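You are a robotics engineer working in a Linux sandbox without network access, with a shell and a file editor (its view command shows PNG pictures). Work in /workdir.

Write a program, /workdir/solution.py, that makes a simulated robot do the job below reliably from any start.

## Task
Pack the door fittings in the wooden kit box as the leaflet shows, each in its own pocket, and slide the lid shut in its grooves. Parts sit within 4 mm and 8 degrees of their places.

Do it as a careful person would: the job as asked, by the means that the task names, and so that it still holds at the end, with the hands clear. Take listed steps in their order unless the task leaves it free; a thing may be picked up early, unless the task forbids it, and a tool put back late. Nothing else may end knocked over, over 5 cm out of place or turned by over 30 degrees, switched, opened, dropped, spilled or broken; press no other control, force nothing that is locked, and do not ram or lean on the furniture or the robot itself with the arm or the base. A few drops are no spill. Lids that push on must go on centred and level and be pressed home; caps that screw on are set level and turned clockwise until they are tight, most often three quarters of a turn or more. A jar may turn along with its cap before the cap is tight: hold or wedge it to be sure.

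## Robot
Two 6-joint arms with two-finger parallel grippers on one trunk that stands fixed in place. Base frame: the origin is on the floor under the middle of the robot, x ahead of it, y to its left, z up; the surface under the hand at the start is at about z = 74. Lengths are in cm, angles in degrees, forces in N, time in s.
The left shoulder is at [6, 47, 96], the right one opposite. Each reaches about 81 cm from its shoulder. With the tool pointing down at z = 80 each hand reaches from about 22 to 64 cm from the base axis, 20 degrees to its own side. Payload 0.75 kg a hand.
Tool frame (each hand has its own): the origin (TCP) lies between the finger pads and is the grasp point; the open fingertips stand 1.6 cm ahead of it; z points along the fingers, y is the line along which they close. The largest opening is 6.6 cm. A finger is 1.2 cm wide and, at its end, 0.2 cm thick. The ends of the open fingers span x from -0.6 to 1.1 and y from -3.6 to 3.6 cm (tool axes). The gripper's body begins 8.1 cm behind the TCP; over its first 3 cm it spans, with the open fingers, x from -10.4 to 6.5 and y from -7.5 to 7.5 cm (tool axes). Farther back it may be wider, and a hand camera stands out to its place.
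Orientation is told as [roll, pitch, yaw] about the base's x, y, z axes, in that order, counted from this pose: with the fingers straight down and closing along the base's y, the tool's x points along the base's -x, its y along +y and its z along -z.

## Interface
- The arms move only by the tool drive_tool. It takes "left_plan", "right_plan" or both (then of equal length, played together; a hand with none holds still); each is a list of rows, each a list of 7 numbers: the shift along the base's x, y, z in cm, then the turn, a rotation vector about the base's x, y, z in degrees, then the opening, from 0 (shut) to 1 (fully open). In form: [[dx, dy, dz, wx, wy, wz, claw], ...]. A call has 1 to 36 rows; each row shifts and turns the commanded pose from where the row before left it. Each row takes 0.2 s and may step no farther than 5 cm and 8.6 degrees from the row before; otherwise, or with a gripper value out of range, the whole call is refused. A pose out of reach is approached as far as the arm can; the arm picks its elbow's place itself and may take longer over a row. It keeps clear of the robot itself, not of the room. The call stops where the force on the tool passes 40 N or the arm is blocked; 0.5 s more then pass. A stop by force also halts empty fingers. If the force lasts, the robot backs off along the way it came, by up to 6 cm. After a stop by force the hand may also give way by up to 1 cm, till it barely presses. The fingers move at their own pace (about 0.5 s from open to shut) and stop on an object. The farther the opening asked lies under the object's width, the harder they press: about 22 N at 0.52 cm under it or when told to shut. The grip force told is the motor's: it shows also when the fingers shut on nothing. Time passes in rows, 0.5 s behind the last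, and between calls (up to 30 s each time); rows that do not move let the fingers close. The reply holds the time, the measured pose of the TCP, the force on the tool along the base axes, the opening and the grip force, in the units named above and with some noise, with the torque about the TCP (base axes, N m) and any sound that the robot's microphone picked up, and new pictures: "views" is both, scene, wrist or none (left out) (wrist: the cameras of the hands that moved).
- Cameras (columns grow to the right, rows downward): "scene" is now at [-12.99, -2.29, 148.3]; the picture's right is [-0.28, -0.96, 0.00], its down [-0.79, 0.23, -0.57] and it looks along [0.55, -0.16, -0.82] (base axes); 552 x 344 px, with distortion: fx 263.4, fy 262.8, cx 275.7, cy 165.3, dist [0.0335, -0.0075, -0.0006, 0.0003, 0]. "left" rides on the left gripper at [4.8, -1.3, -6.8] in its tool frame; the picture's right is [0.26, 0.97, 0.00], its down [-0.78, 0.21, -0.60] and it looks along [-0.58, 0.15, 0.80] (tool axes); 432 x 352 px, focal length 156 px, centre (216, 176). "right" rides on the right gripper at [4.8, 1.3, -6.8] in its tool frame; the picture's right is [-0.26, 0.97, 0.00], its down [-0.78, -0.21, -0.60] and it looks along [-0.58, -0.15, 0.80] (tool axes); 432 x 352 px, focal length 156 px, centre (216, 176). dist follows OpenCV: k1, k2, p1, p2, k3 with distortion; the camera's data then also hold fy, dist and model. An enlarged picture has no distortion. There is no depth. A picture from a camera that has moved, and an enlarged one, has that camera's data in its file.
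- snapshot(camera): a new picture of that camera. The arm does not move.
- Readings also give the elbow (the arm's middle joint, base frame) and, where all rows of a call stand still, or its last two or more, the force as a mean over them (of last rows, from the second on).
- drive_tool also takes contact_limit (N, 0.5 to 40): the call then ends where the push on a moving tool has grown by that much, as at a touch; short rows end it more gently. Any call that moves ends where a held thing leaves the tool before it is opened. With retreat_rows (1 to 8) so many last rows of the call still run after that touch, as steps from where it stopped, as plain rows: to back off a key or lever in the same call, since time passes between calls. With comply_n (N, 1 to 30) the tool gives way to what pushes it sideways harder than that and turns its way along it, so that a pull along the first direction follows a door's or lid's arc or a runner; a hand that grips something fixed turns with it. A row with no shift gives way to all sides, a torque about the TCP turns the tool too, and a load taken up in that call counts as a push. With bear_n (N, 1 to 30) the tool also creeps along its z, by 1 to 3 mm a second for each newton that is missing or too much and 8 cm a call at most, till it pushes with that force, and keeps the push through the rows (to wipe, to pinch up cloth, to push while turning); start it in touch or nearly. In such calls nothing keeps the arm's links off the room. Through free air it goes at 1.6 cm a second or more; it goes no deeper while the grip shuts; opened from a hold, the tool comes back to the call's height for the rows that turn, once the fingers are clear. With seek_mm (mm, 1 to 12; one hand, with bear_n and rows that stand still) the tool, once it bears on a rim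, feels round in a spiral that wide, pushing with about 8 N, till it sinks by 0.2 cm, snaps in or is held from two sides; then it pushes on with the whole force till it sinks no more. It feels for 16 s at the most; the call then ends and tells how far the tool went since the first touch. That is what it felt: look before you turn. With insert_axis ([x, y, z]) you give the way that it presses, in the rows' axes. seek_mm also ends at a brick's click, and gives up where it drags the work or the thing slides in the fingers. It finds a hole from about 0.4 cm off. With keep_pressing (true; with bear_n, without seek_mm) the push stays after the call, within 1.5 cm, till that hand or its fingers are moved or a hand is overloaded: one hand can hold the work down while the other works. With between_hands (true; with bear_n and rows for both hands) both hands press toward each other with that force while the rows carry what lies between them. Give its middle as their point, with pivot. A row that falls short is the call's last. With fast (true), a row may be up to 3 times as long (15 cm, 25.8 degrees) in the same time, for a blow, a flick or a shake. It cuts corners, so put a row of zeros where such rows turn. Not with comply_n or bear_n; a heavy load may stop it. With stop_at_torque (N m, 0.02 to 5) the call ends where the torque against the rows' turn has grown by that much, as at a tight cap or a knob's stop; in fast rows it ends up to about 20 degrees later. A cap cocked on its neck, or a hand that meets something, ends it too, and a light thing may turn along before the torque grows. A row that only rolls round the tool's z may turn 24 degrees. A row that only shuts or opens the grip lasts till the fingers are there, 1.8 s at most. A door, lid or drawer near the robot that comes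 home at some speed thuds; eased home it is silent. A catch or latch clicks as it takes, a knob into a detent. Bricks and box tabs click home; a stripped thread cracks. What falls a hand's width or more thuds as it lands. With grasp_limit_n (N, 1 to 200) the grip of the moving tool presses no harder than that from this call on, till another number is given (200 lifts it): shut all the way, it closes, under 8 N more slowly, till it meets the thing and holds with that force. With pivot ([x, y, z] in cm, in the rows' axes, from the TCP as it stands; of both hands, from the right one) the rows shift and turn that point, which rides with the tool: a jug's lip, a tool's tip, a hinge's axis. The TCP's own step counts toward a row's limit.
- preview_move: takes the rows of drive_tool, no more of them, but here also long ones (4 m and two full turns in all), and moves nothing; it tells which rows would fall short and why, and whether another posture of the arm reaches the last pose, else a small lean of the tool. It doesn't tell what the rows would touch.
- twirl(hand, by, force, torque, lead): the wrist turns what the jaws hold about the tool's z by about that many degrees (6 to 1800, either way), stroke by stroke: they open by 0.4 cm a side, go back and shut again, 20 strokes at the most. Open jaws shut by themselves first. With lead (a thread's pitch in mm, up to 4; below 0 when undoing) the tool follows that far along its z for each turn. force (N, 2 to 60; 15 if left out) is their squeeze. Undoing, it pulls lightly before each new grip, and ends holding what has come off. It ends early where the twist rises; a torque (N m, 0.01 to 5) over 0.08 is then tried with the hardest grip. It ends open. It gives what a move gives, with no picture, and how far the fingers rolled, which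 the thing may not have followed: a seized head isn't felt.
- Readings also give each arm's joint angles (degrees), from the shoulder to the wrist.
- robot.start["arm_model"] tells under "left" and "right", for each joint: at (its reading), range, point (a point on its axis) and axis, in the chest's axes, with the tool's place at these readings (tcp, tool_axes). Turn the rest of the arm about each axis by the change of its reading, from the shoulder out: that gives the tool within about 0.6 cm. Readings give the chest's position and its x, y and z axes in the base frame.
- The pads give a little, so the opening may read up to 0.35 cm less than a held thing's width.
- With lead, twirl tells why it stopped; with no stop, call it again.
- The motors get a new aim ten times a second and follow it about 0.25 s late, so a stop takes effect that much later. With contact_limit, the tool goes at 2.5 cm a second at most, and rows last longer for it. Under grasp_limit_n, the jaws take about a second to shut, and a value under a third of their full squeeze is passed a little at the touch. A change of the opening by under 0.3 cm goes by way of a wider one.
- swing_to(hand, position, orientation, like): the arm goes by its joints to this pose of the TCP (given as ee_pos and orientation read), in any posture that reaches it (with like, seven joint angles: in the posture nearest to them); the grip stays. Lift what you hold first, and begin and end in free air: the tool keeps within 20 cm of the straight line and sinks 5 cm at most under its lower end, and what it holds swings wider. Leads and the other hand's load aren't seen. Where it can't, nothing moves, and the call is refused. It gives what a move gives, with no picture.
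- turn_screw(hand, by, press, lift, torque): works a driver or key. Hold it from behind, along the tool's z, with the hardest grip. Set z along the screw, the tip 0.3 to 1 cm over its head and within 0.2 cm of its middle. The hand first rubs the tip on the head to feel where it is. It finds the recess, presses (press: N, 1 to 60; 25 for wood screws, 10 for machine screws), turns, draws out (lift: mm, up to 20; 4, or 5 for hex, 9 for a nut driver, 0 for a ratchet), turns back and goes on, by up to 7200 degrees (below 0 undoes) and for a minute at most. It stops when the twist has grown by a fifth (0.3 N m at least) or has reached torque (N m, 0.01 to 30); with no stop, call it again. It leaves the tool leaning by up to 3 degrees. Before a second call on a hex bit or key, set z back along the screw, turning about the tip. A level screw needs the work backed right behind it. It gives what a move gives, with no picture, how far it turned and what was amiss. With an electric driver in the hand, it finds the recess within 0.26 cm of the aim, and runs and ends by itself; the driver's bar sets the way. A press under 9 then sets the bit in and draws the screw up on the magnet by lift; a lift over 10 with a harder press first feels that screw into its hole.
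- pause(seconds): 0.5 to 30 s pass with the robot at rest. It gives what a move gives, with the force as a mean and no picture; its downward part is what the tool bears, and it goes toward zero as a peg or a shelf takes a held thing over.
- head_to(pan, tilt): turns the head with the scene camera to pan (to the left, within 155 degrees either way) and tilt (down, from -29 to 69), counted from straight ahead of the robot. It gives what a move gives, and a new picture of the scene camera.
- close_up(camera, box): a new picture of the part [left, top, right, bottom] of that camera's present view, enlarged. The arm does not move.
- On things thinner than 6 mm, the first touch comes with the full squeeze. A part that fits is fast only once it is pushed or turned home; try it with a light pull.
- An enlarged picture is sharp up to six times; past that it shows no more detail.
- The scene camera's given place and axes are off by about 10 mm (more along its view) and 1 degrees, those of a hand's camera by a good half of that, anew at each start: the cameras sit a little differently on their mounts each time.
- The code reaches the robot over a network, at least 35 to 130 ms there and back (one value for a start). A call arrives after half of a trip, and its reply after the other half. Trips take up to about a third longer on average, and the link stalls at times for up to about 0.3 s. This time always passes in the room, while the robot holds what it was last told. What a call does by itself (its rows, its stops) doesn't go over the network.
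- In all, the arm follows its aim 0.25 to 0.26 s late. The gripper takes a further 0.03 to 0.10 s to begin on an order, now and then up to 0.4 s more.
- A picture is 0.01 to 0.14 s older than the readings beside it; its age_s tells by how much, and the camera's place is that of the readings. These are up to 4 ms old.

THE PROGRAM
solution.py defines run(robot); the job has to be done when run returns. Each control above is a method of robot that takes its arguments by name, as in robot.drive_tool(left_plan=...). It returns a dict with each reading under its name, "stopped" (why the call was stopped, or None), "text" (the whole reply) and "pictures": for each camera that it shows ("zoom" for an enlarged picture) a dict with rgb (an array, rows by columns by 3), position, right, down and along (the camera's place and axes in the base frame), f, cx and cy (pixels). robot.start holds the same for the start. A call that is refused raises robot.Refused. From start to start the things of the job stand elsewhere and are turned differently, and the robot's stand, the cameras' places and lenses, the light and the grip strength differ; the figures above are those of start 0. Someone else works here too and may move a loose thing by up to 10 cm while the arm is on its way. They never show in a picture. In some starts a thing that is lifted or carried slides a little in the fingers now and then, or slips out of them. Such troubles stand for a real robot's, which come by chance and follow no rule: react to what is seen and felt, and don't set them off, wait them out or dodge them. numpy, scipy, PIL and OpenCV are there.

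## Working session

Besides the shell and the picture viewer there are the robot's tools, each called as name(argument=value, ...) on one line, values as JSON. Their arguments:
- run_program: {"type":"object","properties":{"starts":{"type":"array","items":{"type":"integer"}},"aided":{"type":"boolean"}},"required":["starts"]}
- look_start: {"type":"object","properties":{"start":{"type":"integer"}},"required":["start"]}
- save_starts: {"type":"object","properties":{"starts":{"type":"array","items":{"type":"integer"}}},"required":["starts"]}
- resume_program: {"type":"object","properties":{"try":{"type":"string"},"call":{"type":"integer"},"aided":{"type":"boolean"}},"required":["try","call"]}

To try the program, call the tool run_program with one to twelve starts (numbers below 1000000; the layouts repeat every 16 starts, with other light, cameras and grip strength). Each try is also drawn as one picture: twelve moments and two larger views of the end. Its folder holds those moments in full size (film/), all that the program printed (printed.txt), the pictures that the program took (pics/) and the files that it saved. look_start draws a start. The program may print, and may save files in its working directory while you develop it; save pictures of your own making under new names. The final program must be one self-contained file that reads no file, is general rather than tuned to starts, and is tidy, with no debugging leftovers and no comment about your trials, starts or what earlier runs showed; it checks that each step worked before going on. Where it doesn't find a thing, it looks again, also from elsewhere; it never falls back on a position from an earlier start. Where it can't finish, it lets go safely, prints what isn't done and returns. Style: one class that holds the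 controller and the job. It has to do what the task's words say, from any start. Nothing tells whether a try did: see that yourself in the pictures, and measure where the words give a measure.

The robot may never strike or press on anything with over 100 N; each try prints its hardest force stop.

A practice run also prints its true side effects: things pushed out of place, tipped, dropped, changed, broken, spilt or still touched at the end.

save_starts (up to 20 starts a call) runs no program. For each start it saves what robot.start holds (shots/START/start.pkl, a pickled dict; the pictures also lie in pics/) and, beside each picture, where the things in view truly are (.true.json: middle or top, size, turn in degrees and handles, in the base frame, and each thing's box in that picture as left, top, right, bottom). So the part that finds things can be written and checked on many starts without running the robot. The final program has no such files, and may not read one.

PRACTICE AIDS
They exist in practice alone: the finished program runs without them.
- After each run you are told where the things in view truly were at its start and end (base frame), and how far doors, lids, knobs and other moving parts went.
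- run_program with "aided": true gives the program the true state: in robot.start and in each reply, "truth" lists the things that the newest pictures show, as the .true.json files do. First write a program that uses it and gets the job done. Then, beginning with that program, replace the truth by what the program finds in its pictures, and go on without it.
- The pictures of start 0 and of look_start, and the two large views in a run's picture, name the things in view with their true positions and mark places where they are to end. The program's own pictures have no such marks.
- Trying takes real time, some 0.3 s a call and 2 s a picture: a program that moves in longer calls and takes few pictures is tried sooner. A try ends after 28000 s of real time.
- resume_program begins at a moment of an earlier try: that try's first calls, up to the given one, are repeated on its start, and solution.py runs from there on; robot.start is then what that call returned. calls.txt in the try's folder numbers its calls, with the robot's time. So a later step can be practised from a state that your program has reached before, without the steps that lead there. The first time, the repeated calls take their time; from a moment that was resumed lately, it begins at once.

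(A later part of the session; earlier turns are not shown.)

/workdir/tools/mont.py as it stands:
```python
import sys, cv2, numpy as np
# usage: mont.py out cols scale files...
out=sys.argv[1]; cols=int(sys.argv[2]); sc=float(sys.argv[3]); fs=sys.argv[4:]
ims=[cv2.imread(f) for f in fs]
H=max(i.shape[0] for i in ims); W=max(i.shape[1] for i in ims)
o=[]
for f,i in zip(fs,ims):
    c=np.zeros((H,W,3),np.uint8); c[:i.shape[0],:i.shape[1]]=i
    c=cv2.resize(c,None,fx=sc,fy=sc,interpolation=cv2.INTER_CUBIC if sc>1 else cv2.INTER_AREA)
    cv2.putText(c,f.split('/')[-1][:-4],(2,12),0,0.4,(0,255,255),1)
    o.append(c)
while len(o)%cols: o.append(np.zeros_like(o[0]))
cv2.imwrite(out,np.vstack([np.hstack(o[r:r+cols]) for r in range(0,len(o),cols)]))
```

View /tmp/a.png

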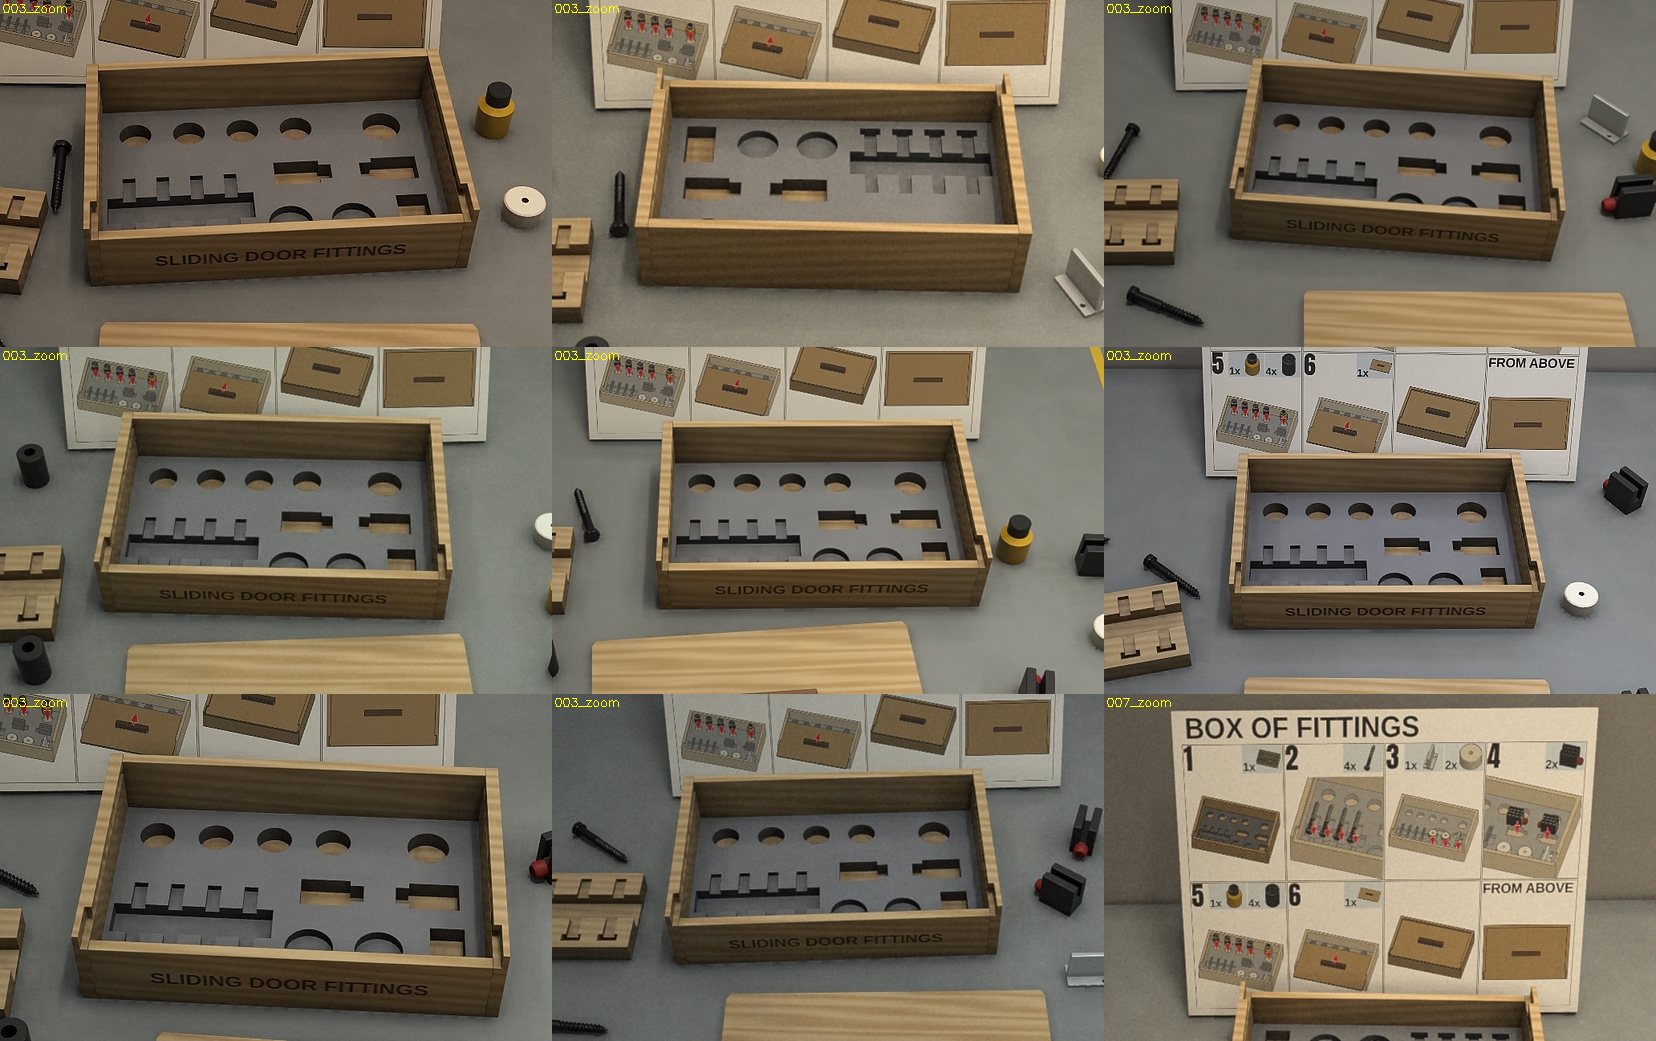

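View /tmp/b.png

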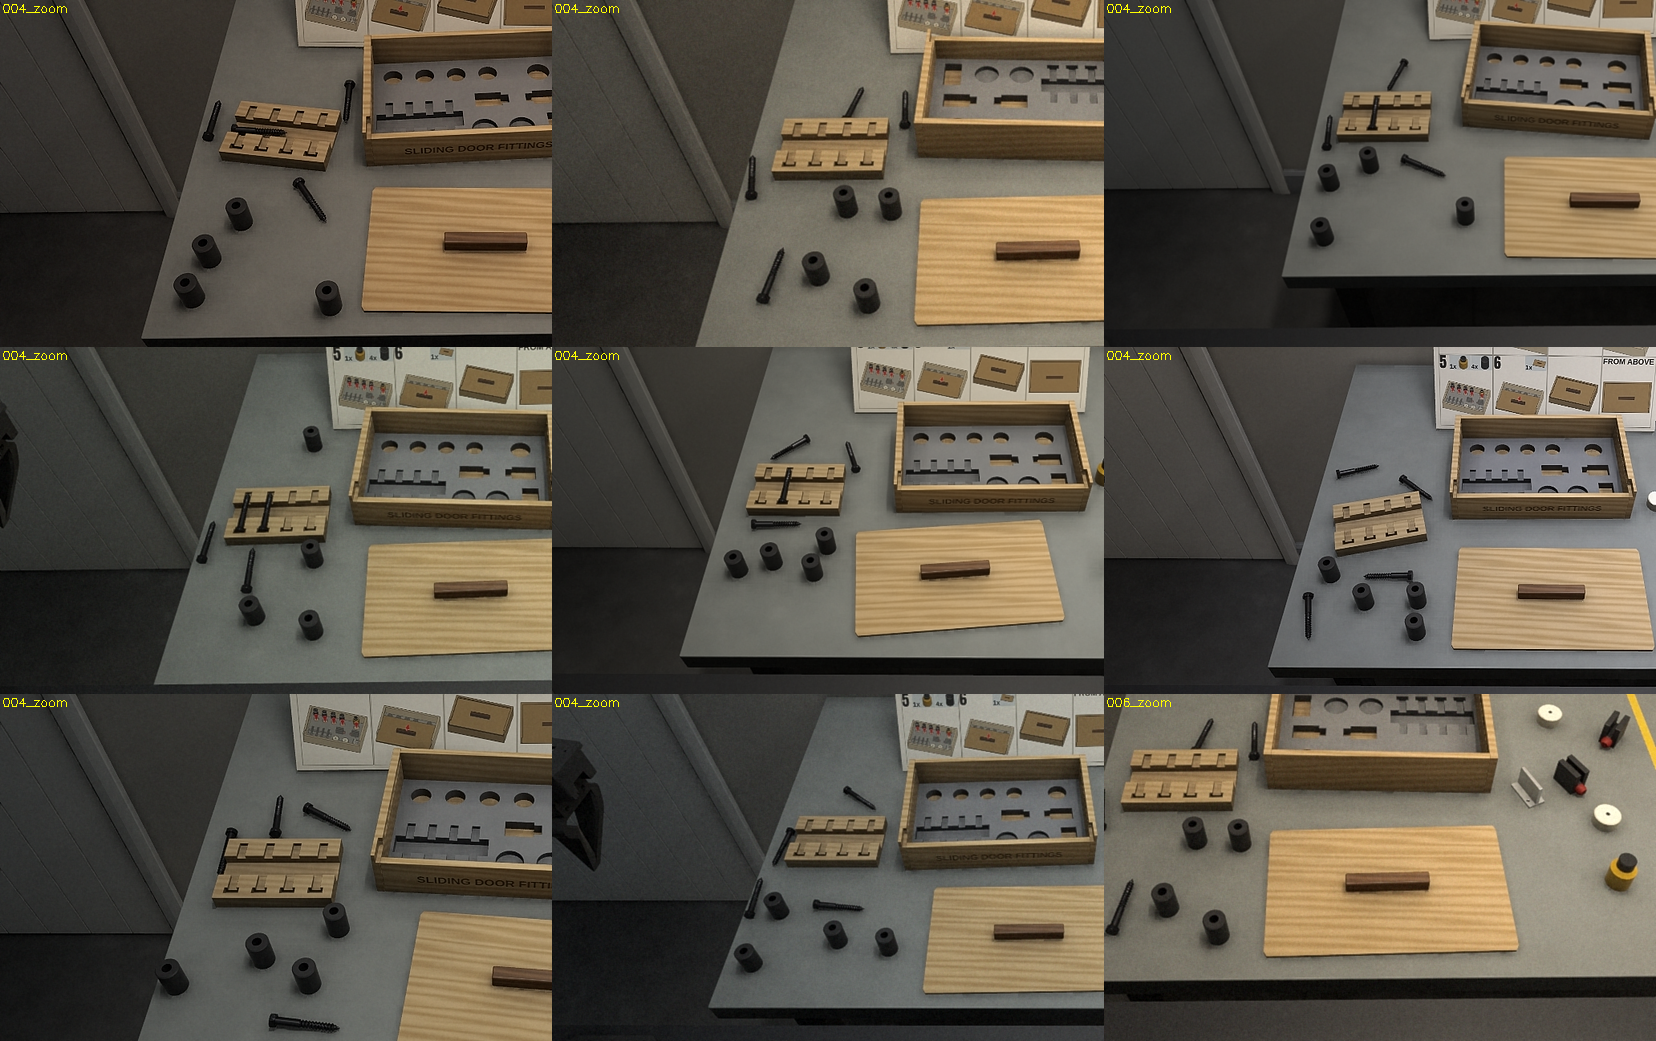

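```bash
cd /workdir
cat > lib0.py <<'EOF'
import numpy as np, cv2, json, pickle, time, os
from scipy.spatial.transform import Rotation as Rot
R0=np.diag([-1.,1,-1])
def rv(v): return Rot.from_rotvec(np.radians(v)).as_matrix()
def lg(R): return np.degrees(Rot.from_matrix(R).as_rotvec())
def Rof(o): return Rot.from_euler('xyz',o,degrees=True).as_matrix()@R0
SH={'left':np.array([6,47,96.]),'right':np.array([6,-47,96.])}
def down(yaw,lean=0,az=0):
    a=np.radians(az)
    return rv(np.array([np.sin(a),-np.cos(a),0])*lean)@rv([0,0,yaw])@R0
class Dev:
    def __init__(s,robot):
        s.r=robot; s.last=robot.start; s.log=[]
        s.cmd={h:s.pose(h) for h in SH}; s.claw={h:1.0 for h in SH}
    def pose(s,h): return np.array(s.last[h+'_ee_pos']),Rof(s.last[h+'_orientation'])
    def rec(s,r,tag=''):
        if 'left_ee_pos' in r: s.last=r
        s.log.append((tag,{k:v for k,v in r.items()},{h:(s.cmd[h][0].copy(),s.cmd[h][1].copy()) for h in SH}))
        return r
    def save(s): pickle.dump((s.r.start,s.log),open('log.pkl','wb'))
    def go(s,h,p=None,R=None,claw=None,step=3,astep=7,hold=1,tag='',**kw):
        p0,Ra=s.cmd[h]
        p=p0 if p is None else np.array(p,float); R=Ra if R is None else R
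        if claw is not None: s.claw[h]=claw
        w=lg(R@Ra.T); n=max(1,int(np.ceil(max(np.linalg.norm(p-p0)/step,np.linalg.norm(w)/astep))))
        rows=[list((p-p0)/n)+list(w/n)+[s.claw[h]]]*n+[[0]*6+[s.claw[h]]]*hold
        s.cmd[h]=(p,R)
        while rows:
            r=s.r.drive_tool(**{h+'_plan':[[float(x) for x in q] for q in rows[:36]]},**kw); rows=rows[36:]
            s.rec(r,tag)
            if r['stopped']: print('STOP',r['stopped']); break
        return r
    def show(s,h,tag=''):
        p,R=s.pose(h)
        print(tag,h,'t',s.last['t'],'cmd',s.cmd[h][0].round(2),'err',(p-s.cmd[h][0]).round(2),lg(R@s.cmd[h][1].T).round(1),'F',s.last[h+'_wrist_force'],'op',s.last[h+'_opening'],s.last[h+'_finger_force'])
    def zoom(s,cam,box,tag=''):
        return s.rec(s.r.close_up(camera=cam,box=box),tag)['pictures']['zoom']
EOF
cat > solution.py <<'EOF'
import sys; sys.path.insert(0,'/workdir')
from lib0 import *
def run(robot):
    d=Dev(robot)
    d.go('left',[25,38,105])
    h='right'
    d.go(h,[38,-12,92],down(0)); d.show(h)
    for i in range(3): d.go(h); d.show(h,'zero')
    for ax in range(3):
        for st in [0.1]*5+[-0.1]*7+[0.5,-0.5]:
            p=d.cmd[h][0].copy(); p[ax]+=st
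            d.go(h,p,hold=0); d.show(h,f'{ax} {st}')
    print(d.rec(robot.pause(seconds=3))['text']); d.show(h,'pause')
    r=robot.preview_move(right_plan=[[25,0,-10,0,0,0,1]]); print(r['text']); print(r.keys())
    d.save()
EOF
```

```text
(no output)
```

run_program(starts=[0], aided=true)

```text
start 0: the program ran to its end; ended at 47 s after 49 calls; force stops 0; side effects: none; picture: runs/004_start0/film.png
truly, at the start (base frame, cm): wooden kit box middle [59.1, -4.6, 77.4], turned -87.0 degrees; sliding lid middle [36.0, -5.3, 75.2], turned -91.0 degrees; wall spacer middle [29.4, 29.0, 75.9], turned -141.0 degrees; wall spacer middle [34.7, 28.0, 75.9], turned -63.0 degrees; wall spacer middle [28.2, 12.9, 75.9], turned 19.0 degrees; wall spacer middle [40.1, 25.1, 75.9], turned -42.0 degrees; coach screw middle [54.6, 25.0, 75.2], turned 173.0 degrees; coach screw middle [43.0, 16.6, 74.6], turned 124.0 degrees; coach screw middle [57.6, 32.1, 74.6], turned -91.0 degrees; coach screw middle [60.5, 13.4, 74.6], turned 89.0 degrees; track stop middle [40.0, -32.8, 75.8], turned -47.0 degrees; track stop middle [32.8, -35.4, 75.8], turned -106.0 degrees; anti-jump disc middle [56.2, -25.3, 74.9], turned 16.0 degrees; anti-jump disc middle [58.2, -35.0, 74.9], turned -40.0 degrees; floor guide middle [70.1, -43.5, 75.7], turned -75.0 degrees; wax pot middle [66.6, -24.4, 76.3], turned 95.0 degrees
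truly, at the end (base frame, cm): wooden kit box middle [59.1, -4.6, 77.4], turned -87.0 degrees; sliding lid middle [36.0, -5.3, 75.2], turned -91.0 degrees; wall spacer middle [29.4, 29.0, 75.9], turned -141.0 degrees; wall spacer middle [34.7, 28.0, 75.9], turned -63.0 degrees; wall spacer middle [28.2, 12.9, 75.9], turned 19.0 degrees; wall spacer middle [40.1, 25.1, 75.9], turned -42.0 degrees; coach screw middle [54.6, 25.0, 75.2], turned 173.0 degrees; coach screw middle [43.0, 16.6, 74.6], turned 124.0 degrees; coach screw middle [57.6, 32.1, 74.6], turned -91.0 degrees; coach screw middle [60.5, 13.4, 74.6], turned 89.0 degrees; track stop middle [40.0, -32.8, 75.8], turned -47.0 degrees; track stop middle [32.8, -35.4, 75.8], turned -106.0 degrees; anti-jump disc middle [56.2, -25.3, 74.9], turned 16.0 degrees; anti-jump disc middle [58.2, -35.0, 74.9], turned -40.0 degrees; floor guide middle [70.1, -43.5, 75.7], turned -75.0 degrees; wax pot middle [66.6, -24.4, 76.3], turned 95.0 degrees
ght t 33.6 cmd [ 37.8 -12.2  92.3] err [-0.26 -0.18 -0.76] [-0.3  0.5  0.1] F [2.8, 3.7, -1.9] op 6.6 0.0
2 0.1 right t 34.4 cmd [ 37.8 -12.2  92.4] err [-0.31 -0.23 -0.87] [-0.5  0.7  0.1] F [-1.1, 0.3, -3.2] op 6.6 0.1
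2 0.1 right t 35.2 cmd [ 37.8 -12.2  92.5] err [-0.32 -0.26 -0.95] [-0.5  0.7  0.1] F [1.5, 2.0, -3.4] op 6.6 0.0
2 -0.1 right t 36.1 cmd [ 37.8 -12.2  92.4] err [-0.32 -0.26 -0.83] [-0.5  0.7  0.1] F [-1.0, 0.4, -2.9] op 6.6 0.1
2 -0.1 right t 36.9 cmd [ 37.8 -12.2  92.3] err [-0.31 -0.25 -0.72] [-0.5  0.7  0.1] F [0.7, 0.8, -1.6] op 6.6 0.1
2 -0.1 right t 37.7 cmd [ 37.8 -12.2  92.2] err [-0.33 -0.25 -0.59] [-0.5  0.7  0.1] F [2.1, 1.9, -0.9] op 6.6 0.1
2 -0.1 right t 38.6 cmd [ 37.8 -12.2  92.1] err [-0.29 -0.21 -0.48] [-0.3  0.6  0.1] F [5.5, 6.7, 1.7] op 6.6 0.1
2 -0.1 right t 39.4 cmd [ 37.8 -12.2  92. ] err [-0.24 -0.19 -0.4 ] [-0.3  0.5  0.1] F [5.5, 5.8, 1.1] op 6.6 0.1
2 -0.1 right t 40.2 cmd [ 37.8 -12.2  91.9] err [-0.22 -0.17 -0.3 ] [-0.2  0.4  0.1] F [5.1, 5.7, 1.5] op 6.6 0.0
2 -0.1 right t 41.1 cmd [ 37.8 -12.2  91.8] err [-0.22 -0.19 -0.26] [-0.1  0.4  0.1] F [6.3, 8.2, 2.3] op 6.6 0.1
2 0.5 right t 41.9 cmd [ 37.8 -12.2  92.3] err [-0.31 -0.26 -0.77] [-0.4  0.6  0.1] F [-1.7, -2.2, -4.2] op 6.6 0.1
2 -0.5 right t 42.7 cmd [ 37.8 -12.2  91.8] err [-0.24 -0.16 -0.28] [-0.1  0.4  0.1] F [4.3, 4.3, 1.3] op 6.6 0.1
t: 46.4
left_ee_pos: [24.94, 37.95, 105.29]
left_orientation: [0.2, 0.4, 0.0]
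left_wrist_force: [3.1, -0.9, -0.1]
left_mean force: [2.14, -1.03, -0.13]
left_torque: [-0.05, 0.01, 0.05]
left_opening: 6.6
left_finger_force: 0.1
left_joint angles: [25.5, -28.0, 0.0, 118.0, 0.1, 90.5, 25.5]
left_elbow: [-2.0, 50.8, 125.31]
right_ee_pos: [37.54, -12.38, 91.47]
right_orientation: [-0.1, 0.4, 0.1]
right_wrist_force: [3.9, 5.0, 1.7]
right_mean force: [5.0, 5.3, 2.07]
right_torque: [-0.19, 0.15, -0.03]
right_opening: 6.6
right_finger_force: 0.1
right_joint angles: [47.6, 25.6, 0.0, 81.9, 0.2, 72.9, 47.3]
right_elbow: [18.4, -33.5, 120.5]
chest position: [-0.01, -0.0, 96.02]
chest axes: [[1.0, 0.0, 0.0], [0.0, 1.0, 0.0], [0.0, 0.0, 1.0]]
head pan, tilt: [-16.6, 55.2]
pause right t 46.4 cmd [ 37.8 -12.2  91.8] err [-0.26 -0.18 -0.33] [-0.1  0.4  0.1] F [3.9, 5.0, 1.7] op 6.6 0.1
right hand would fall short: row 1 (row 1: joint 2 at its end (1 is at the shoulder); short by 7.9 cm and 0.0 degrees; no clear posture reaches the last pose from here)
dict_keys(['stopped', 'text', 'right hand would fall short', 'truth', 'pictures'])
```

```bash
cd /workdir; cat runs/004_start0/printed.txt | cut -c1-150
```

```text
 right t 4.6 cmd [ 38. -12.  92.] err [-0.48 -0.35  0.22] [0.2 0.1 0.1] F [-7.1, -7.2, 0.8] op 6.6 0.1
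zero right t 5.7 cmd [ 38. -12.  92.] err [-0.46 -0.34  0.22] [0.2 0.1 0.1] F [-7.3, -7.6, 0.5] op 6.6 0.1
zero right t 6.7 cmd [ 38. -12.  92.] err [-0.44 -0.32  0.23] [0.2 0.1 0.1] F [-6.2, -7.0, 1.4] op 6.6 0.0
zero right t 7.7 cmd [ 38. -12.  92.] err [-0.41 -0.31  0.2 ] [0.2 0.  0.1] F [-5.5, -6.5, 0.7] op 6.6 0.1
0 0.1 right t 8.6 cmd [ 38.1 -12.   92. ] err [-0.4  -0.34  0.2 ] [0.3 0.  0.1] F [-10.0, -11.0, -1.5] op 6.6 0.0
0 0.1 right t 9.4 cmd [ 38.2 -12.   92. ] err [-0.45 -0.33  0.19] [0.3 0.  0.1] F [-11.6, -10.7, -1.8] op 6.6 0.1
0 0.1 right t 10.2 cmd [ 38.3 -12.   92. ] err [-0.43 -0.29  0.19] [0.3 0.  0.1] F [-10.3, -11.0, -2.1] op 6.6 0.1
0 0.1 right t 11.0 cmd [ 38.4 -12.   92. ] err [-0.36 -0.28  0.17] [ 0.4 -0.1  0.1] F [-10.2, -10.3, -2.7] op 6.6 0.0
0 0.1 right t 11.9 cmd [ 38.5 -12.   92. ] err [-0.41 -0.24  0.16] [ 0.4 -0.1  0.1] F [-10.8, -11.4, -2.6] op 6.6 0.1
0 -0.1 right t 12.7 cmd [ 38.4 -12.   92. ] err [-0.3  -0.23  0.17] [ 0.4 -0.1  0.1] F [-6.2, -4.6, 0.1] op 6.6 0.0
0 -0.1 right t 13.5 cmd [ 38.3 -12.   92. ] err [-0.19 -0.23  0.17] [ 0.4 -0.1  0.1] F [-3.0, -4.4, 0.3] op 6.6 0.0
0 -0.1 right t 14.4 cmd [ 38.2 -12.   92. ] err [-0.1  -0.23  0.17] [ 0.4 -0.1  0.1] F [-2.0, -1.6, 0.4] op 6.6 0.0
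0 -0.1 right t 15.2 cmd [ 38.1 -12.   92. ] err [-0.1  -0.25  0.08] [0.3 0.  0.1] F [5.3, 5.1, 3.8] op 6.6 0.1
0 -0.1 right t 16.0 cmd [ 38. -12.  92.] err [-0.07 -0.19  0.03] [0.2 0.1 0.1] F [5.0, 4.9, 3.6] op 6.6 0.1
0 -0.1 right t 16.9 cmd [ 37.9 -12.   92. ] err [-0.1  -0.18 -0.06] [0.1 0.1 0.1] F [5.2, 5.6, 3.0] op 6.6 0.0
0 -0.1 right t 17.7 cmd [ 37.8 -12.   92. ] err [-0.1  -0.23 -0.21] [-0.   0.2  0.1] F [6.0, 5.6, 2.1] op 6.6 0.1
0 0.5 right t 18.5 cmd [ 38.3 -12.   92. ] err [-0.4  -0.31 -0.11] [0.1 0.1 0.1] F [-9.0, -10.3, -2.6] op 6.6 0.0
0 -0.5 right t 19.4 cmd [ 37.8 -12.   92. ] err [-0.04 -0.19 -0.16] [0.1 0.2 0.1] F [5.8, 5.9, 3.2] op 6.6 0.1
1 0.1 right t 20.2 cmd [ 37.8 -11.9  92. ] err [-0.13 -0.28 -0.21] [-0.   0.3  0.1] F [5.0, 4.7, 2.4] op 6.6 0.1
1 0.1 right t 21.0 cmd [ 37.8 -11.8  92. ] err [-0.16 -0.36 -0.22] [-0.   0.3  0.1] F [-1.1, -1.9, -0.5] op 6.6 0.1
1 0.1 right t 21.9 cmd [ 37.8 -11.7  92. ] err [-0.23 -0.41 -0.21] [-0.   0.2  0.1] F [-5.8, -6.9, -3.0] op 6.6 0.1
1 0.1 right t 22.7 cmd [ 37.8 -11.6  92. ] err [-0.27 -0.46 -0.19] [-0.   0.2  0.1] F [-6.3, -7.4, -2.6] op 6.6 0.1
1 0.1 right t 23.5 cmd [ 37.8 -11.5  92. ] err [-0.19 -0.39 -0.04] [0.2 0.  0.1] F [-8.6, -10.4, -2.7] op 6.6 0.0
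1 -0.1 right t 24.3 cmd [ 37.8 -11.6  92. ] err [-0.22 -0.25 -0.03] [0.2 0.  0.1] F [-7.8, -8.7, -0.8] op 6.6 0.1
1 -0.1 right t 25.2 cmd [ 37.8 -11.7  92. ] err [-0.22 -0.15 -0.03] [0.2 0.  0.1] F [2.2, 1.8, 1.6] op 6.6 0.1
1 -0.1 right t 26.1 cmd [ 37.8 -11.8  92. ] err [-0.25 -0.12 -0.07] [0.1 0.1 0.1] F [4.7, 5.6, 1.5] op 6.6 0.1
1 -0.1 right t 26.9 cmd [ 37.8 -11.9  92. ] err [-0.24 -0.11 -0.14] [0.1 0.2 0.1] F [5.3, 6.3, 2.7] op 6.6 0.1
1 -0.1 right t 27.8 cmd [ 37.8 -12.   92. ] err [-0.23 -0.12 -0.19] [-0.   0.3  0.1] F [5.5, 8.0, 3.0] op 6.6 0.0
1 -0.1 right t 28.6 cmd [ 37.8 -12.1  92. ] err [-0.22 -0.09 -0.29] [-0.1  0.3  0.1] F [6.4, 7.0, 2.6] op 6.6 0.1
1 -0.1 right t 29.4 cmd [ 37.8 -12.2  92. ] err [-0.21 -0.09 -0.41] [-0.2  0.4  0.1] F [6.5, 7.8, 1.6] op 6.6 0.0
1 0.5 right t 30.3 cmd [ 37.8 -11.7  92. ] err [-0.26 -0.4  -0.26] [-0.   0.2  0.1] F [-7.9, -9.2, -3.8] op 6.6 0.0
1 -0.5 right t 31.1 cmd [ 37.8 -12.2  92. ] err [-0.26 -0.04 -0.38] [-0.2  0.4  0.1] F [8.0, 7.9, 1.3] op 6.6 0.0
2 0.1 right t 31.9 cmd [ 37.8 -12.2  92.1] err [-0.27 -0.14 -0.56] [-0.3  0.5  0.1] F [5.5, 7.1, 1.2] op 6.6 0.1
2 0.1 right t 32.8 cmd [ 37.8 -12.2  92.2] err [-0.27 -0.16 -0.67] [-0.3  0.5  0.1] F [4.8, 6.2, -1.4] op 6.6 0.0
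2 0.1 right t 33.6 cmd [ 37.8 -12.2  92.3] err [-0.26 -0.18 -0.76] [-0.3  0.5  0.1] F [2.8, 3.7, -1.9] op 6.6 0.0
2 0.1 right t 34.4 cmd [ 37.8 -12.2  92.4] err [-0.31 -0.23 -0.87] [-0.5  0.7  0.1] F [-1.1, 0.3, -3.2] op 6.6 0.1
2 0.1 right t 35.2 cmd [ 37.8 -12.2  92.5] err [-0.32 -0.26 -0.95] [-0.5  0.7  0.1] F [1.5, 2.0, -3.4] op 6.6 0.0
2 -0.1 right t 36.1 cmd [ 37.8 -12.2  92.4] err [-0.32 -0.26 -0.83] [-0.5  0.7  0.1] F [-1.0, 0.4, -2.9] op 6.6 0.1
2 -0.1 right t 36.9 cmd [ 37.8 -12.2  92.3] err [-0.31 -0.25 -0.72] [-0.5  0.7  0.1] F [0.7, 0.8, -1.6] op 6.6 0.1
2 -0.1 right t 37.7 cmd [ 37.8 -12.2  92.2] err [-0.33 -0.25 -0.59] [-0.5  0.7  0.1] F [2.1, 1.9, -0.9] op 6.6 0.1
2 -0.1 right t 38.6 cmd [ 37.8 -12.2  92.1] err [-0.29 -0.21 -0.48] [-0.3  0.6  0.1] F [5.5, 6.7, 1.7] op 6.6 0.1
2 -0.1 right t 39.4 cmd [ 37.8 -12.2  92. ] err [-0.24 -0.19 -0.4 ] [-0.3  0.5  0.1] F [5.5, 5.8, 1.1] op 6.6 0.1
2 -0.1 right t 40.2 cmd [ 37.8 -12.2  91.9] err [-0.22 -0.17 -0.3 ] [-0.2  0.4  0.1] F [5.1, 5.7, 1.5] op 6.6 0.0
2 -0.1 right t 41.1 cmd [ 37.8 -12.2  91.8] err [-0.22 -0.19 -0.26] [-0.1  0.4  0.1] F [6.3, 8.2, 2.3] op 6.6 0.1
2 0.5 right t 41.9 cmd [ 37.8 -12.2  92.3] err [-0.31 -0.26 -0.77] [-0.4  0.6  0.1] F [-1.7, -2.2, -4.2] op 6.6 0.1
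2 -0.5 right t 42.7 cmd [ 37.8 -12.2  91.8] err [-0.24 -0.16 -0.28] [-0.1  0.4  0.1] F [4.3, 4.3, 1.3] op 6.6 0.1
t: 46.4
left_ee_pos: [24.94, 37.95, 105.29]
left_orientation: [0.2, 0.4, 0.0]
left_wrist_force: [3.1, -0.9, -0.1]
left_mean force: [2.14, -1.03, -0.13]
left_torque: [-0.05, 0.01, 0.05]
left_opening: 6.6
left_finger_force: 0.1
left_joint angles: [25.5, -28.0, 0.0, 118.0, 0.1, 90.5, 25.5]
left_elbow: [-2.0, 50.8, 125.31]
right_ee_pos: [37.54, -12.38, 91.47]
right_orientation: [-0.1, 0.4, 0.1]
right_wrist_force: [3.9, 5.0, 1.7]
right_mean force: [5.0, 5.3, 2.07]
right_torque: [-0.19, 0.15, -0.03]
right_opening: 6.6
right_finger_force: 0.1
right_joint angles: [47.6, 25.6, 0.0, 81.9, 0.2, 72.9, 47.3]
right_elbow: [18.4, -33.5, 120.5]
chest position: [-0.01, -0.0, 96.02]
chest axes: [[1.0, 0.0, 0.0], [0.0, 1.0, 0.0], [0.0, 0.0, 1.0]]
head pan, tilt: [-16.6, 55.2]
pause right t 46.4 cmd [ 37.8 -12.2  91.8] err [-0.26 -0.18 -0.33] [-0.1  0.4  0.1] F [3.9, 5.0, 1.7] op 6.6 0.1
right hand would fall short: row 1 (row 1: joint 2 at its end (1 is at the shoulder); short by 7.9 cm and 0.0 degrees; no clear posture reaches the la
dict_keys(['stopped', 'text', 'right hand would fall short', 'truth', 'pictures'])
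```

```bash
cd /workdir; cat >> lib0.py <<'EOF'
class Kin:
    def __init__(s,start,h):
        m=start['arm_model'][h]; k=[0,1,3,4,5,6]; c=np.array(start['chest position'])
        s.q0=np.array(m['at'])[k]; s.pt=np.array(m['point'])[k]+c; s.ax=np.array(m['axis'])[k]; s.ax/=np.linalg.norm(s.ax,axis=1)[:,None]
        s.tcp=np.array(m['tcp'])+c; u,_,v=np.linalg.svd(np.array(m['tool_axes']).T); s.R=u@v
        s.rng=np.array(m['range'])[k]
    def fk(s,q,jac=False):
        R=np.eye(3); t=np.zeros(3); A=[];P=[]
        for i in range(6):
            A.append(R@s.ax[i]); P.append(R@s.pt[i]+t)
            Ri=rv(s.ax[i]*(q[i]-s.q0[i])); t=t+R@(s.pt[i]-Ri@s.pt[i]); R=R@Ri
        p=R@s.tcp+t; Rt=R@s.R
        if not jac: return p,Rt
        A=np.array(A);P=np.array(P)
        return p,Rt,np.vstack([np.radians(np.cross(A,p-P)).T,A.T]),A,P
    def ik(s,p,R,q):
        q=np.array(q,float)
        for _ in range(50):
            a,B,J,_,_=s.fk(q,True); e=np.r_[p-a,lg(R@B.T)]
            if np.abs(e).max()<1e-5: break
            dq=np.linalg.solve(J.T@J+1e-5*np.eye(6),J.T@e); q+=dq/max(1,np.abs(dq).max()/15)
        return q
def qof(r,h): return np.array(r[h+'_joint angles'])[[0,1,3,4,5,6]]
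EOF
python3 - <<'EOF'
import sys; sys.path.insert(0,'/workdir')
from lib0 import *
np.set_printoptions(suppress=True,linewidth=200,precision=2)
st,log=pickle.load(open('/workdir/runs/004_start0/log.pkl','rb'))
h='right';K=Kin(st,h)
for tag,r,c in log[1:]:
    q=qof(r,h); qc=K.ik(*c[h],q); qm=K.ik(np.array(r[h+'_ee_pos']),Rof(r[h+'_orientation']),q)
    print(qc[:3],q[:3],(qm-qc))
EOF
```

```text
[47.55 26.25 79.84] [47.6 25.  81.4] [ 0.06 -1.29  1.68  0.22 -0.47 -0.11]
[47.55 26.25 79.84] [47.6 25.  81.4] [ 0.05 -1.25  1.62  0.22 -0.44 -0.12]
[47.55 26.25 79.84] [47.6 25.  81.4] [ 0.04 -1.21  1.52  0.22 -0.39 -0.12]
[47.55 26.25 79.84] [47.6 25.1 81.3] [ 0.06 -1.18  1.54  0.14 -0.5  -0.08]
[47.46 26.38 79.63] [47.5 25.2 81.2] [-0.01 -1.26  1.67  0.21 -0.63 -0.17]
[47.37 26.51 79.41] [47.5 25.2 81.1] [ 0.04 -1.31  1.77  0.21 -0.68 -0.12]
[47.28 26.64 79.19] [47.3 25.4 80.9] [ 0.06 -1.23  1.64  0.21 -0.63 -0.1 ]
[47.19 26.77 78.97] [47.2 25.6 80.6] [ 0.01 -1.21  1.65  0.21 -0.8  -0.15]
[47.1  26.91 78.76] [47.2 25.7 80.4] [ 0.08 -1.21  1.68  0.21 -0.83 -0.08]
[47.19 26.77 78.97] [47.2 25.7 80.4] [-0.01 -1.06  1.41  0.21 -0.71 -0.17]
[47.28 26.64 79.19] [47.2 25.7 80.4] [-0.1  -0.91  1.17  0.21 -0.61 -0.26]
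[47.37 26.51 79.41] [47.2 25.7 80.4] [-0.18 -0.8   0.97  0.21 -0.54 -0.34]
[47.46 26.38 79.63] [47.3 25.7 80.5] [-0.2  -0.68  0.96  0.21 -0.5  -0.36]
[47.55 26.25 79.84] [47.4 25.8 80.6] [-0.18 -0.43  0.65  0.22 -0.3  -0.34]
[47.63 26.12 80.06] [47.5 25.8 80.8] [-0.12 -0.36  0.7   0.15 -0.35 -0.26]
[47.72 25.99 80.27] [47.6 25.8 81. ] [-0.16 -0.25  0.82  0.15 -0.44 -0.31]
[47.28 26.64 79.19] [47.3 25.8 80.9] [ 0.04 -0.9   1.71  0.15 -0.81 -0.1 ]
[47.72 25.99 80.27] [47.5 25.8 80.9] [-0.21 -0.19  0.63  0.22 -0.38 -0.37]
[47.81 26.13 80.03] [47.6 25.8 81.1] [-0.21 -0.31  0.93  0.23 -0.42 -0.37]
[47.89 26.27 79.8 ] [47.7 25.8 81.1] [-0.24 -0.46  1.19  0.23 -0.53 -0.41]
[47.97 26.42 79.56] [47.8 25.8 81.1] [-0.19 -0.67  1.52  0.15 -0.72 -0.33]
[48.05 26.56 79.32] [47.9 25.8 81. ] [-0.19 -0.81  1.71  0.15 -0.77 -0.34]
[48.13 26.71 79.09] [47.9 25.8 80.7] [-0.2  -0.88  1.53  0.14 -0.8  -0.34]
[48.05 26.56 79.32] [48.  25.8 80.6] [-0.06 -0.73  1.25  0.14 -0.68 -0.2 ]
[47.97 26.42 79.56] [48.  25.8 80.6] [ 0.02 -0.58  1.02  0.14 -0.58 -0.12]
[47.89 26.27 79.8 ] [48.  25.8 80.7] [ 0.07 -0.46  0.89  0.15 -0.44 -0.07]
[47.81 26.13 80.03] [47.9 25.8 80.8] [ 0.04 -0.35  0.85  0.22 -0.44 -0.13]
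[47.72 25.99 80.27] [47.8 25.8 81. ] [ 0.01 -0.22  0.75  0.23 -0.32 -0.15]
[47.64 25.85 80.5 ] [47.7 25.8 81.1] [ 0.06 -0.06  0.68  0.16 -0.34 -0.09]
[47.56 25.7  80.74] [47.6 25.8 81.4] [ 0.05  0.12  0.63  0.17 -0.33 -0.1 ]
[47.97 26.42 79.56] [47.8 25.8 81.1] [-0.15 -0.67  1.62  0.15 -0.81 -0.3 ]
[47.56 25.7  80.74] [47.7 25.8 81.4] [ 0.13  0.11  0.58  0.17 -0.27 -0.02]
[47.56 25.65 80.63] [47.6 25.8 81.6] [ 0.06  0.15  0.87  0.17 -0.46 -0.1 ]
[47.56 25.59 80.52] [47.6 25.8 81.6] [ 0.04  0.18  1.04  0.17 -0.66 -0.11]
[47.56 25.54 80.41] [47.6 25.7 81.6] [ 0.02  0.22  1.16  0.17 -0.82 -0.14]
[47.56 25.48 80.3 ] [47.6 25.7 81.6] [ 0.01  0.33  1.19  0.19 -0.68 -0.14]
[47.56 25.43 80.19] [47.6 25.7 81.6] [-0.    0.32  1.37  0.19 -0.85 -0.16]
[47.56 25.48 80.3 ] [47.6 25.7 81.6] [-0.    0.25  1.24  0.19 -0.65 -0.16]
[47.56 25.54 80.41] [47.6 25.7 81.5] [-0.    0.22  1.08  0.19 -0.46 -0.16]
[47.56 25.59 80.52] [47.6 25.7 81.5] [ 0.02  0.12  0.98  0.19 -0.26 -0.14]
[47.56 25.65 80.63] [47.6 25.7 81.5] [-0.01  0.02  0.92  0.25 -0.32 -0.19]
[47.56 25.7  80.74] [47.6 25.7 81.6] [-0.01  0.03  0.76  0.17 -0.22 -0.16]
[47.56 25.76 80.84] [47.6 25.7 81.6] [-0.01 -0.07  0.72  0.17 -0.23 -0.16]
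[47.56 25.82 80.95] [47.6 25.7 81.7] [-0.05 -0.17  0.8   0.24 -0.28 -0.23]
[47.56 25.54 80.41] [47.6 25.6 81.8] [-0.01  0.14  1.31  0.18 -0.75 -0.16]
[47.56 25.82 80.95] [47.5 25.6 81.8] [-0.01 -0.14  0.79  0.24 -0.31 -0.18]
[47.56 25.82 80.95] [47.6 25.6 81.9] [-0.01 -0.16  0.93  0.24 -0.42 -0.18]
```

```bash
cd /workdir; cat > tools/topview.py <<'EOF'
import sys, cv2, json, numpy as np
def load(f):
    c=json.load(open(f[:-4]+'.json')); c={k:(np.array(v) if isinstance(v,list) else v) for k,v in c.items()}; c['rgb']=cv2.imread(f)[:,:,::-1]; return c
def proj(c,P):
    d=P-c['position']; z=d@c['along']; x=d@c['right']/z; y=d@c['down']/z
    if 'dist' in c:
        k1,k2,p1,p2,k3=c['dist']; r=x*x+y*y; s=1+k1*r+k2*r*r+k3*r**3
        x,y=x*s+2*p1*x*y+p2*(r+2*x*x),y*s+p1*(r+2*y*y)+2*p2*x*y
    return np.stack([c['cx']+c['f']*x,c['cy']+c.get('fy',c['f'])*y],-1)
def top(c,x0,x1,y0,y1,s,z=74):
    X,Y=np.meshgrid(np.arange(x1,x0,-1/s),np.arange(y1,y0,-1/s),indexing='ij')
    uv=proj(c,np.stack([X,Y,X*0+z],-1)).astype(np.float32)-0.5
    return cv2.remap(np.ascontiguousarray(c['rgb']),uv[...,0],uv[...,1],cv2.INTER_CUBIC)
if __name__=='__main__':
    o=[]
    for f in sys.argv[2:]:
        im=top(load(f),10,90,-110,55,4)[:,:,::-1].copy()
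        for x in range(10,91,10): cv2.line(im,(0,(90-x)*4),(8,(90-x)*4),(0,255,0)); cv2.putText(im,str(x),(10,(90-x)*4+4),0,.3,(0,255,0))
        for y in range(-100,55,10): cv2.putText(im,str(y),((55-y)*4-8,315),0,.3,(0,255,0)); cv2.line(im,((55-y)*4,300),((55-y)*4,305),(0,255,0))
        o.append(im)
    if len(o)%2: o.append(o[0]*0)
    cv2.imwrite(sys.argv[1],np.vstack([np.hstack(o[i:i+2]) for i in range(0,len(o),2)]))
EOF
python3 tools/topview.py /tmp/a.png shots/{0,1,2,5,7,8,9,12}/pics/000_scene.png
python3 - <<'EOF'
import pickle
for i in range(16):
    d=pickle.load(open(f'/workdir/shots/{i}/start.pkl','rb')); p=d['pictures']
    print(i,d['chest position'],d['arm_model']['left']['point'][1],p['scene']['position'],p['scene']['f'],p['left']['f'],p['right']['f'],p['left']['rgb'].shape,'dist' in p['left'],d['left_ee_pos'],d['right_ee_pos'])
EOF
```

```text
0 [-0.01, -0.0, 96.02] [6.0, 47.0, 0.0] [-12.99  -2.29 148.3 ] 263.4 155.6 155.6 (352, 432, 3) False [31.4, 16.41, 104.83] [26.28, -12.24, 107.06]
1 [0.0, 0.01, 95.99] [6.0, 47.0, 0.0] [-1.2330e+01 -8.0000e-02  1.4867e+02] 263.1 155.6 155.6 (352, 432, 3) False [33.8, 10.62, 101.77] [37.19, -19.12, 100.5]
2 [0.03, -0.02, 95.99] [6.0, 47.0, 0.0] [-12.23  -2.09 149.12] 229.9 155.6 155.6 (352, 432, 3) False [26.71, 11.29, 107.6] [31.95, -15.33, 106.02]
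3 [-0.01, 0.0, 95.99] [6.0, 47.0, 0.0] [-12.06  -1.45 149.18] 233.7 155.6 155.6 (352, 432, 3) False [35.21, 22.6, 105.03] [33.68, -10.87, 103.12]
4 [0.01, -0.0, 96.0] [6.0, 47.0, 0.0] [-12.23   0.71 148.83] 223.0 155.6 155.6 (352, 432, 3) False [32.45, 14.17, 100.48] [36.03, -21.26, 106.13]
5 [0.0, -0.0, 96.0] [6.0, 47.0, 0.0] [-13.64  -0.86 147.37] 213.5 155.6 155.6 (352, 432, 3) False [37.56, 18.39, 98.75] [32.99, -12.9, 105.78]
6 [0.01, 0.0, 96.01] [6.0, 47.0, 0.0] [-13.02   0.94 147.96] 284.6 155.6 155.6 (352, 432, 3) False [32.82, 13.35, 104.8] [31.83, -15.48, 102.26]
7 [0.0, 0.0, 96.02] [6.0, 47.0, 0.0] [-12.03  -0.73 149.09] 218.0 155.6 155.6 (352, 432, 3) False [31.68, 15.9, 106.93] [28.67, -4.43, 104.67]
8 [0.0, -0.01, 96.01] [6.0, 47.0, 0.0] [-11.73   0.17 149.49] 247.9 155.6 155.6 (352, 432, 3) False [26.1, 12.76, 108.69] [36.05, -21.15, 104.18]
9 [-0.01, -0.01, 95.98] [6.0, 47.0, 0.0] [-1.1410e+01 -1.4000e-01  1.4998e+02] 277.3 155.6 155.6 (352, 432, 3) False [34.86, 23.11, 107.88] [28.43, -5.72, 104.7]
10 [0.01, 0.01, 96.02] [6.0, 47.0, 0.0] [-11.85   2.44 149.81] 253.5 155.6 155.6 (352, 432, 3) False [31.07, 17.07, 107.47] [27.79, -8.23, 104.85]
11 [0.0, 0.01, 95.98] [6.0, 47.0, 0.0] [-12.87   1.9  148.3 ] 244.4 155.6 155.6 (352, 432, 3) False [35.27, 22.48, 107.22] [34.97, -5.25, 96.18]
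12 [0.0, -0.01, 96.0] [6.0, 47.0, 0.0] [-13.64  -2.02 147.57] 228.6 155.6 155.6 (352, 432, 3) False [28.1, 7.11, 105.15] [37.18, -19.16, 99.23]
13 [-0.01, -0.01, 95.99] [6.0, 47.0, 0.0] [-11.68   0.68 149.58] 230.7 155.6 155.6 (352, 432, 3) False [44.0, 39.48, 98.77] [28.68, -4.33, 105.81]
14 [0.0, -0.01, 96.01] [6.0, 47.0, 0.0] [-12.71  -0.74 148.27] 248.1 155.6 155.6 (352, 432, 3) False [33.11, 12.66, 100.38] [38.41, -16.47, 98.91]
15 [0.01, -0.0, 96.01] [6.0, 47.0, 0.0] [-11.51   1.77 150.1 ] 218.0 155.6 155.6 (352, 432, 3) False [38.61, 16.15, 96.35] [37.83, -17.79, 98.86]
```

View /tmp/a.png

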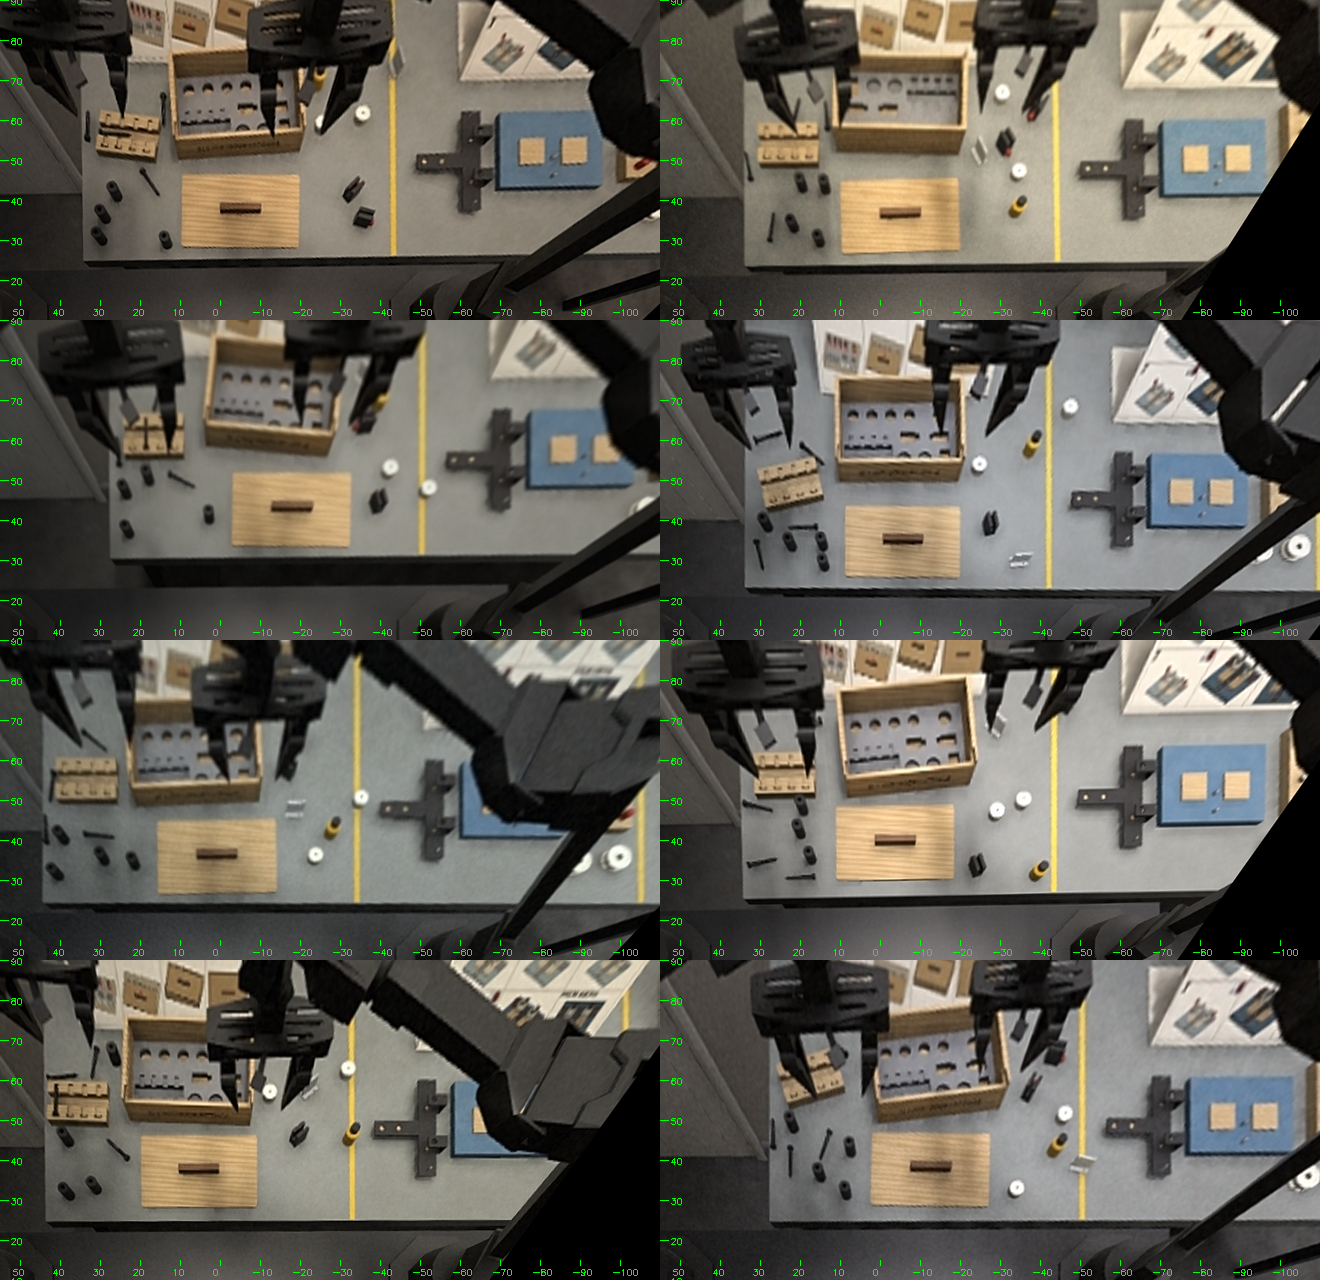

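```bash
cd /workdir
cat > solution.py <<'EOF'
import sys; sys.path.insert(0,'/workdir')
from lib0 import *
def run(robot):
    d=Dev(robot); h='right'
    d.go('left',[20,45,108])
    d.rec(robot.head_to(pan=-10,tilt=52))
    R=down(89,8,89)
    d.go(h,[36,-5.3,86],R,claw=0.6); d.show(h)
    d.go(h,[36.2,-5.1,77.0],step=1,views='both',tag='lidgrip'); d.show(h)
    d.go(h,claw=0,hold=3,views='wrist'); d.show(h,'closed')
    d.go(h,[36,-5.3,86],step=1,views='both'); d.show(h)
    d.go(h,[33,-45,88]); d.go(h,[31,-81,85],views='wrist'); d.show(h)
    d.rec(robot.head_to(pan=-45,tilt=45))
    d.go(h,[31,-81,76.3],step=0.7,contact_limit=8); d.show(h)
    d.cmd[h]=d.pose(h)
    d.go(h,claw=0.5,hold=3); d.go(h,d.cmd[h][0]+[0,0,12],views='both'); d.show(h)
    d.rec(robot.head_to(pan=-5,tilt=52))
    R=down(93,12,93)
    d.go(h,[40,-45,92],R); d.go(h,[50.4,-6.0,87],views='both'); d.show(h)
    d.go(h,[50.5,-6.0,78.9],step=1,views='both'); d.show(h)
    d.go(h,claw=0,hold=3); d.show(h,'closed')
    d.go(h,[27.5,-6.0,78.9],step=1,views='both'); d.show(h)
    print([t for t in d.last['truth'] if 'box' in t['name']])
    d.go(h,claw=0.5,hold=3); d.go(h,d.cmd[h][0]+[0,0,12],views='both'); d.show(h)
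    d.save()
EOF
```

```text
(no output)
```

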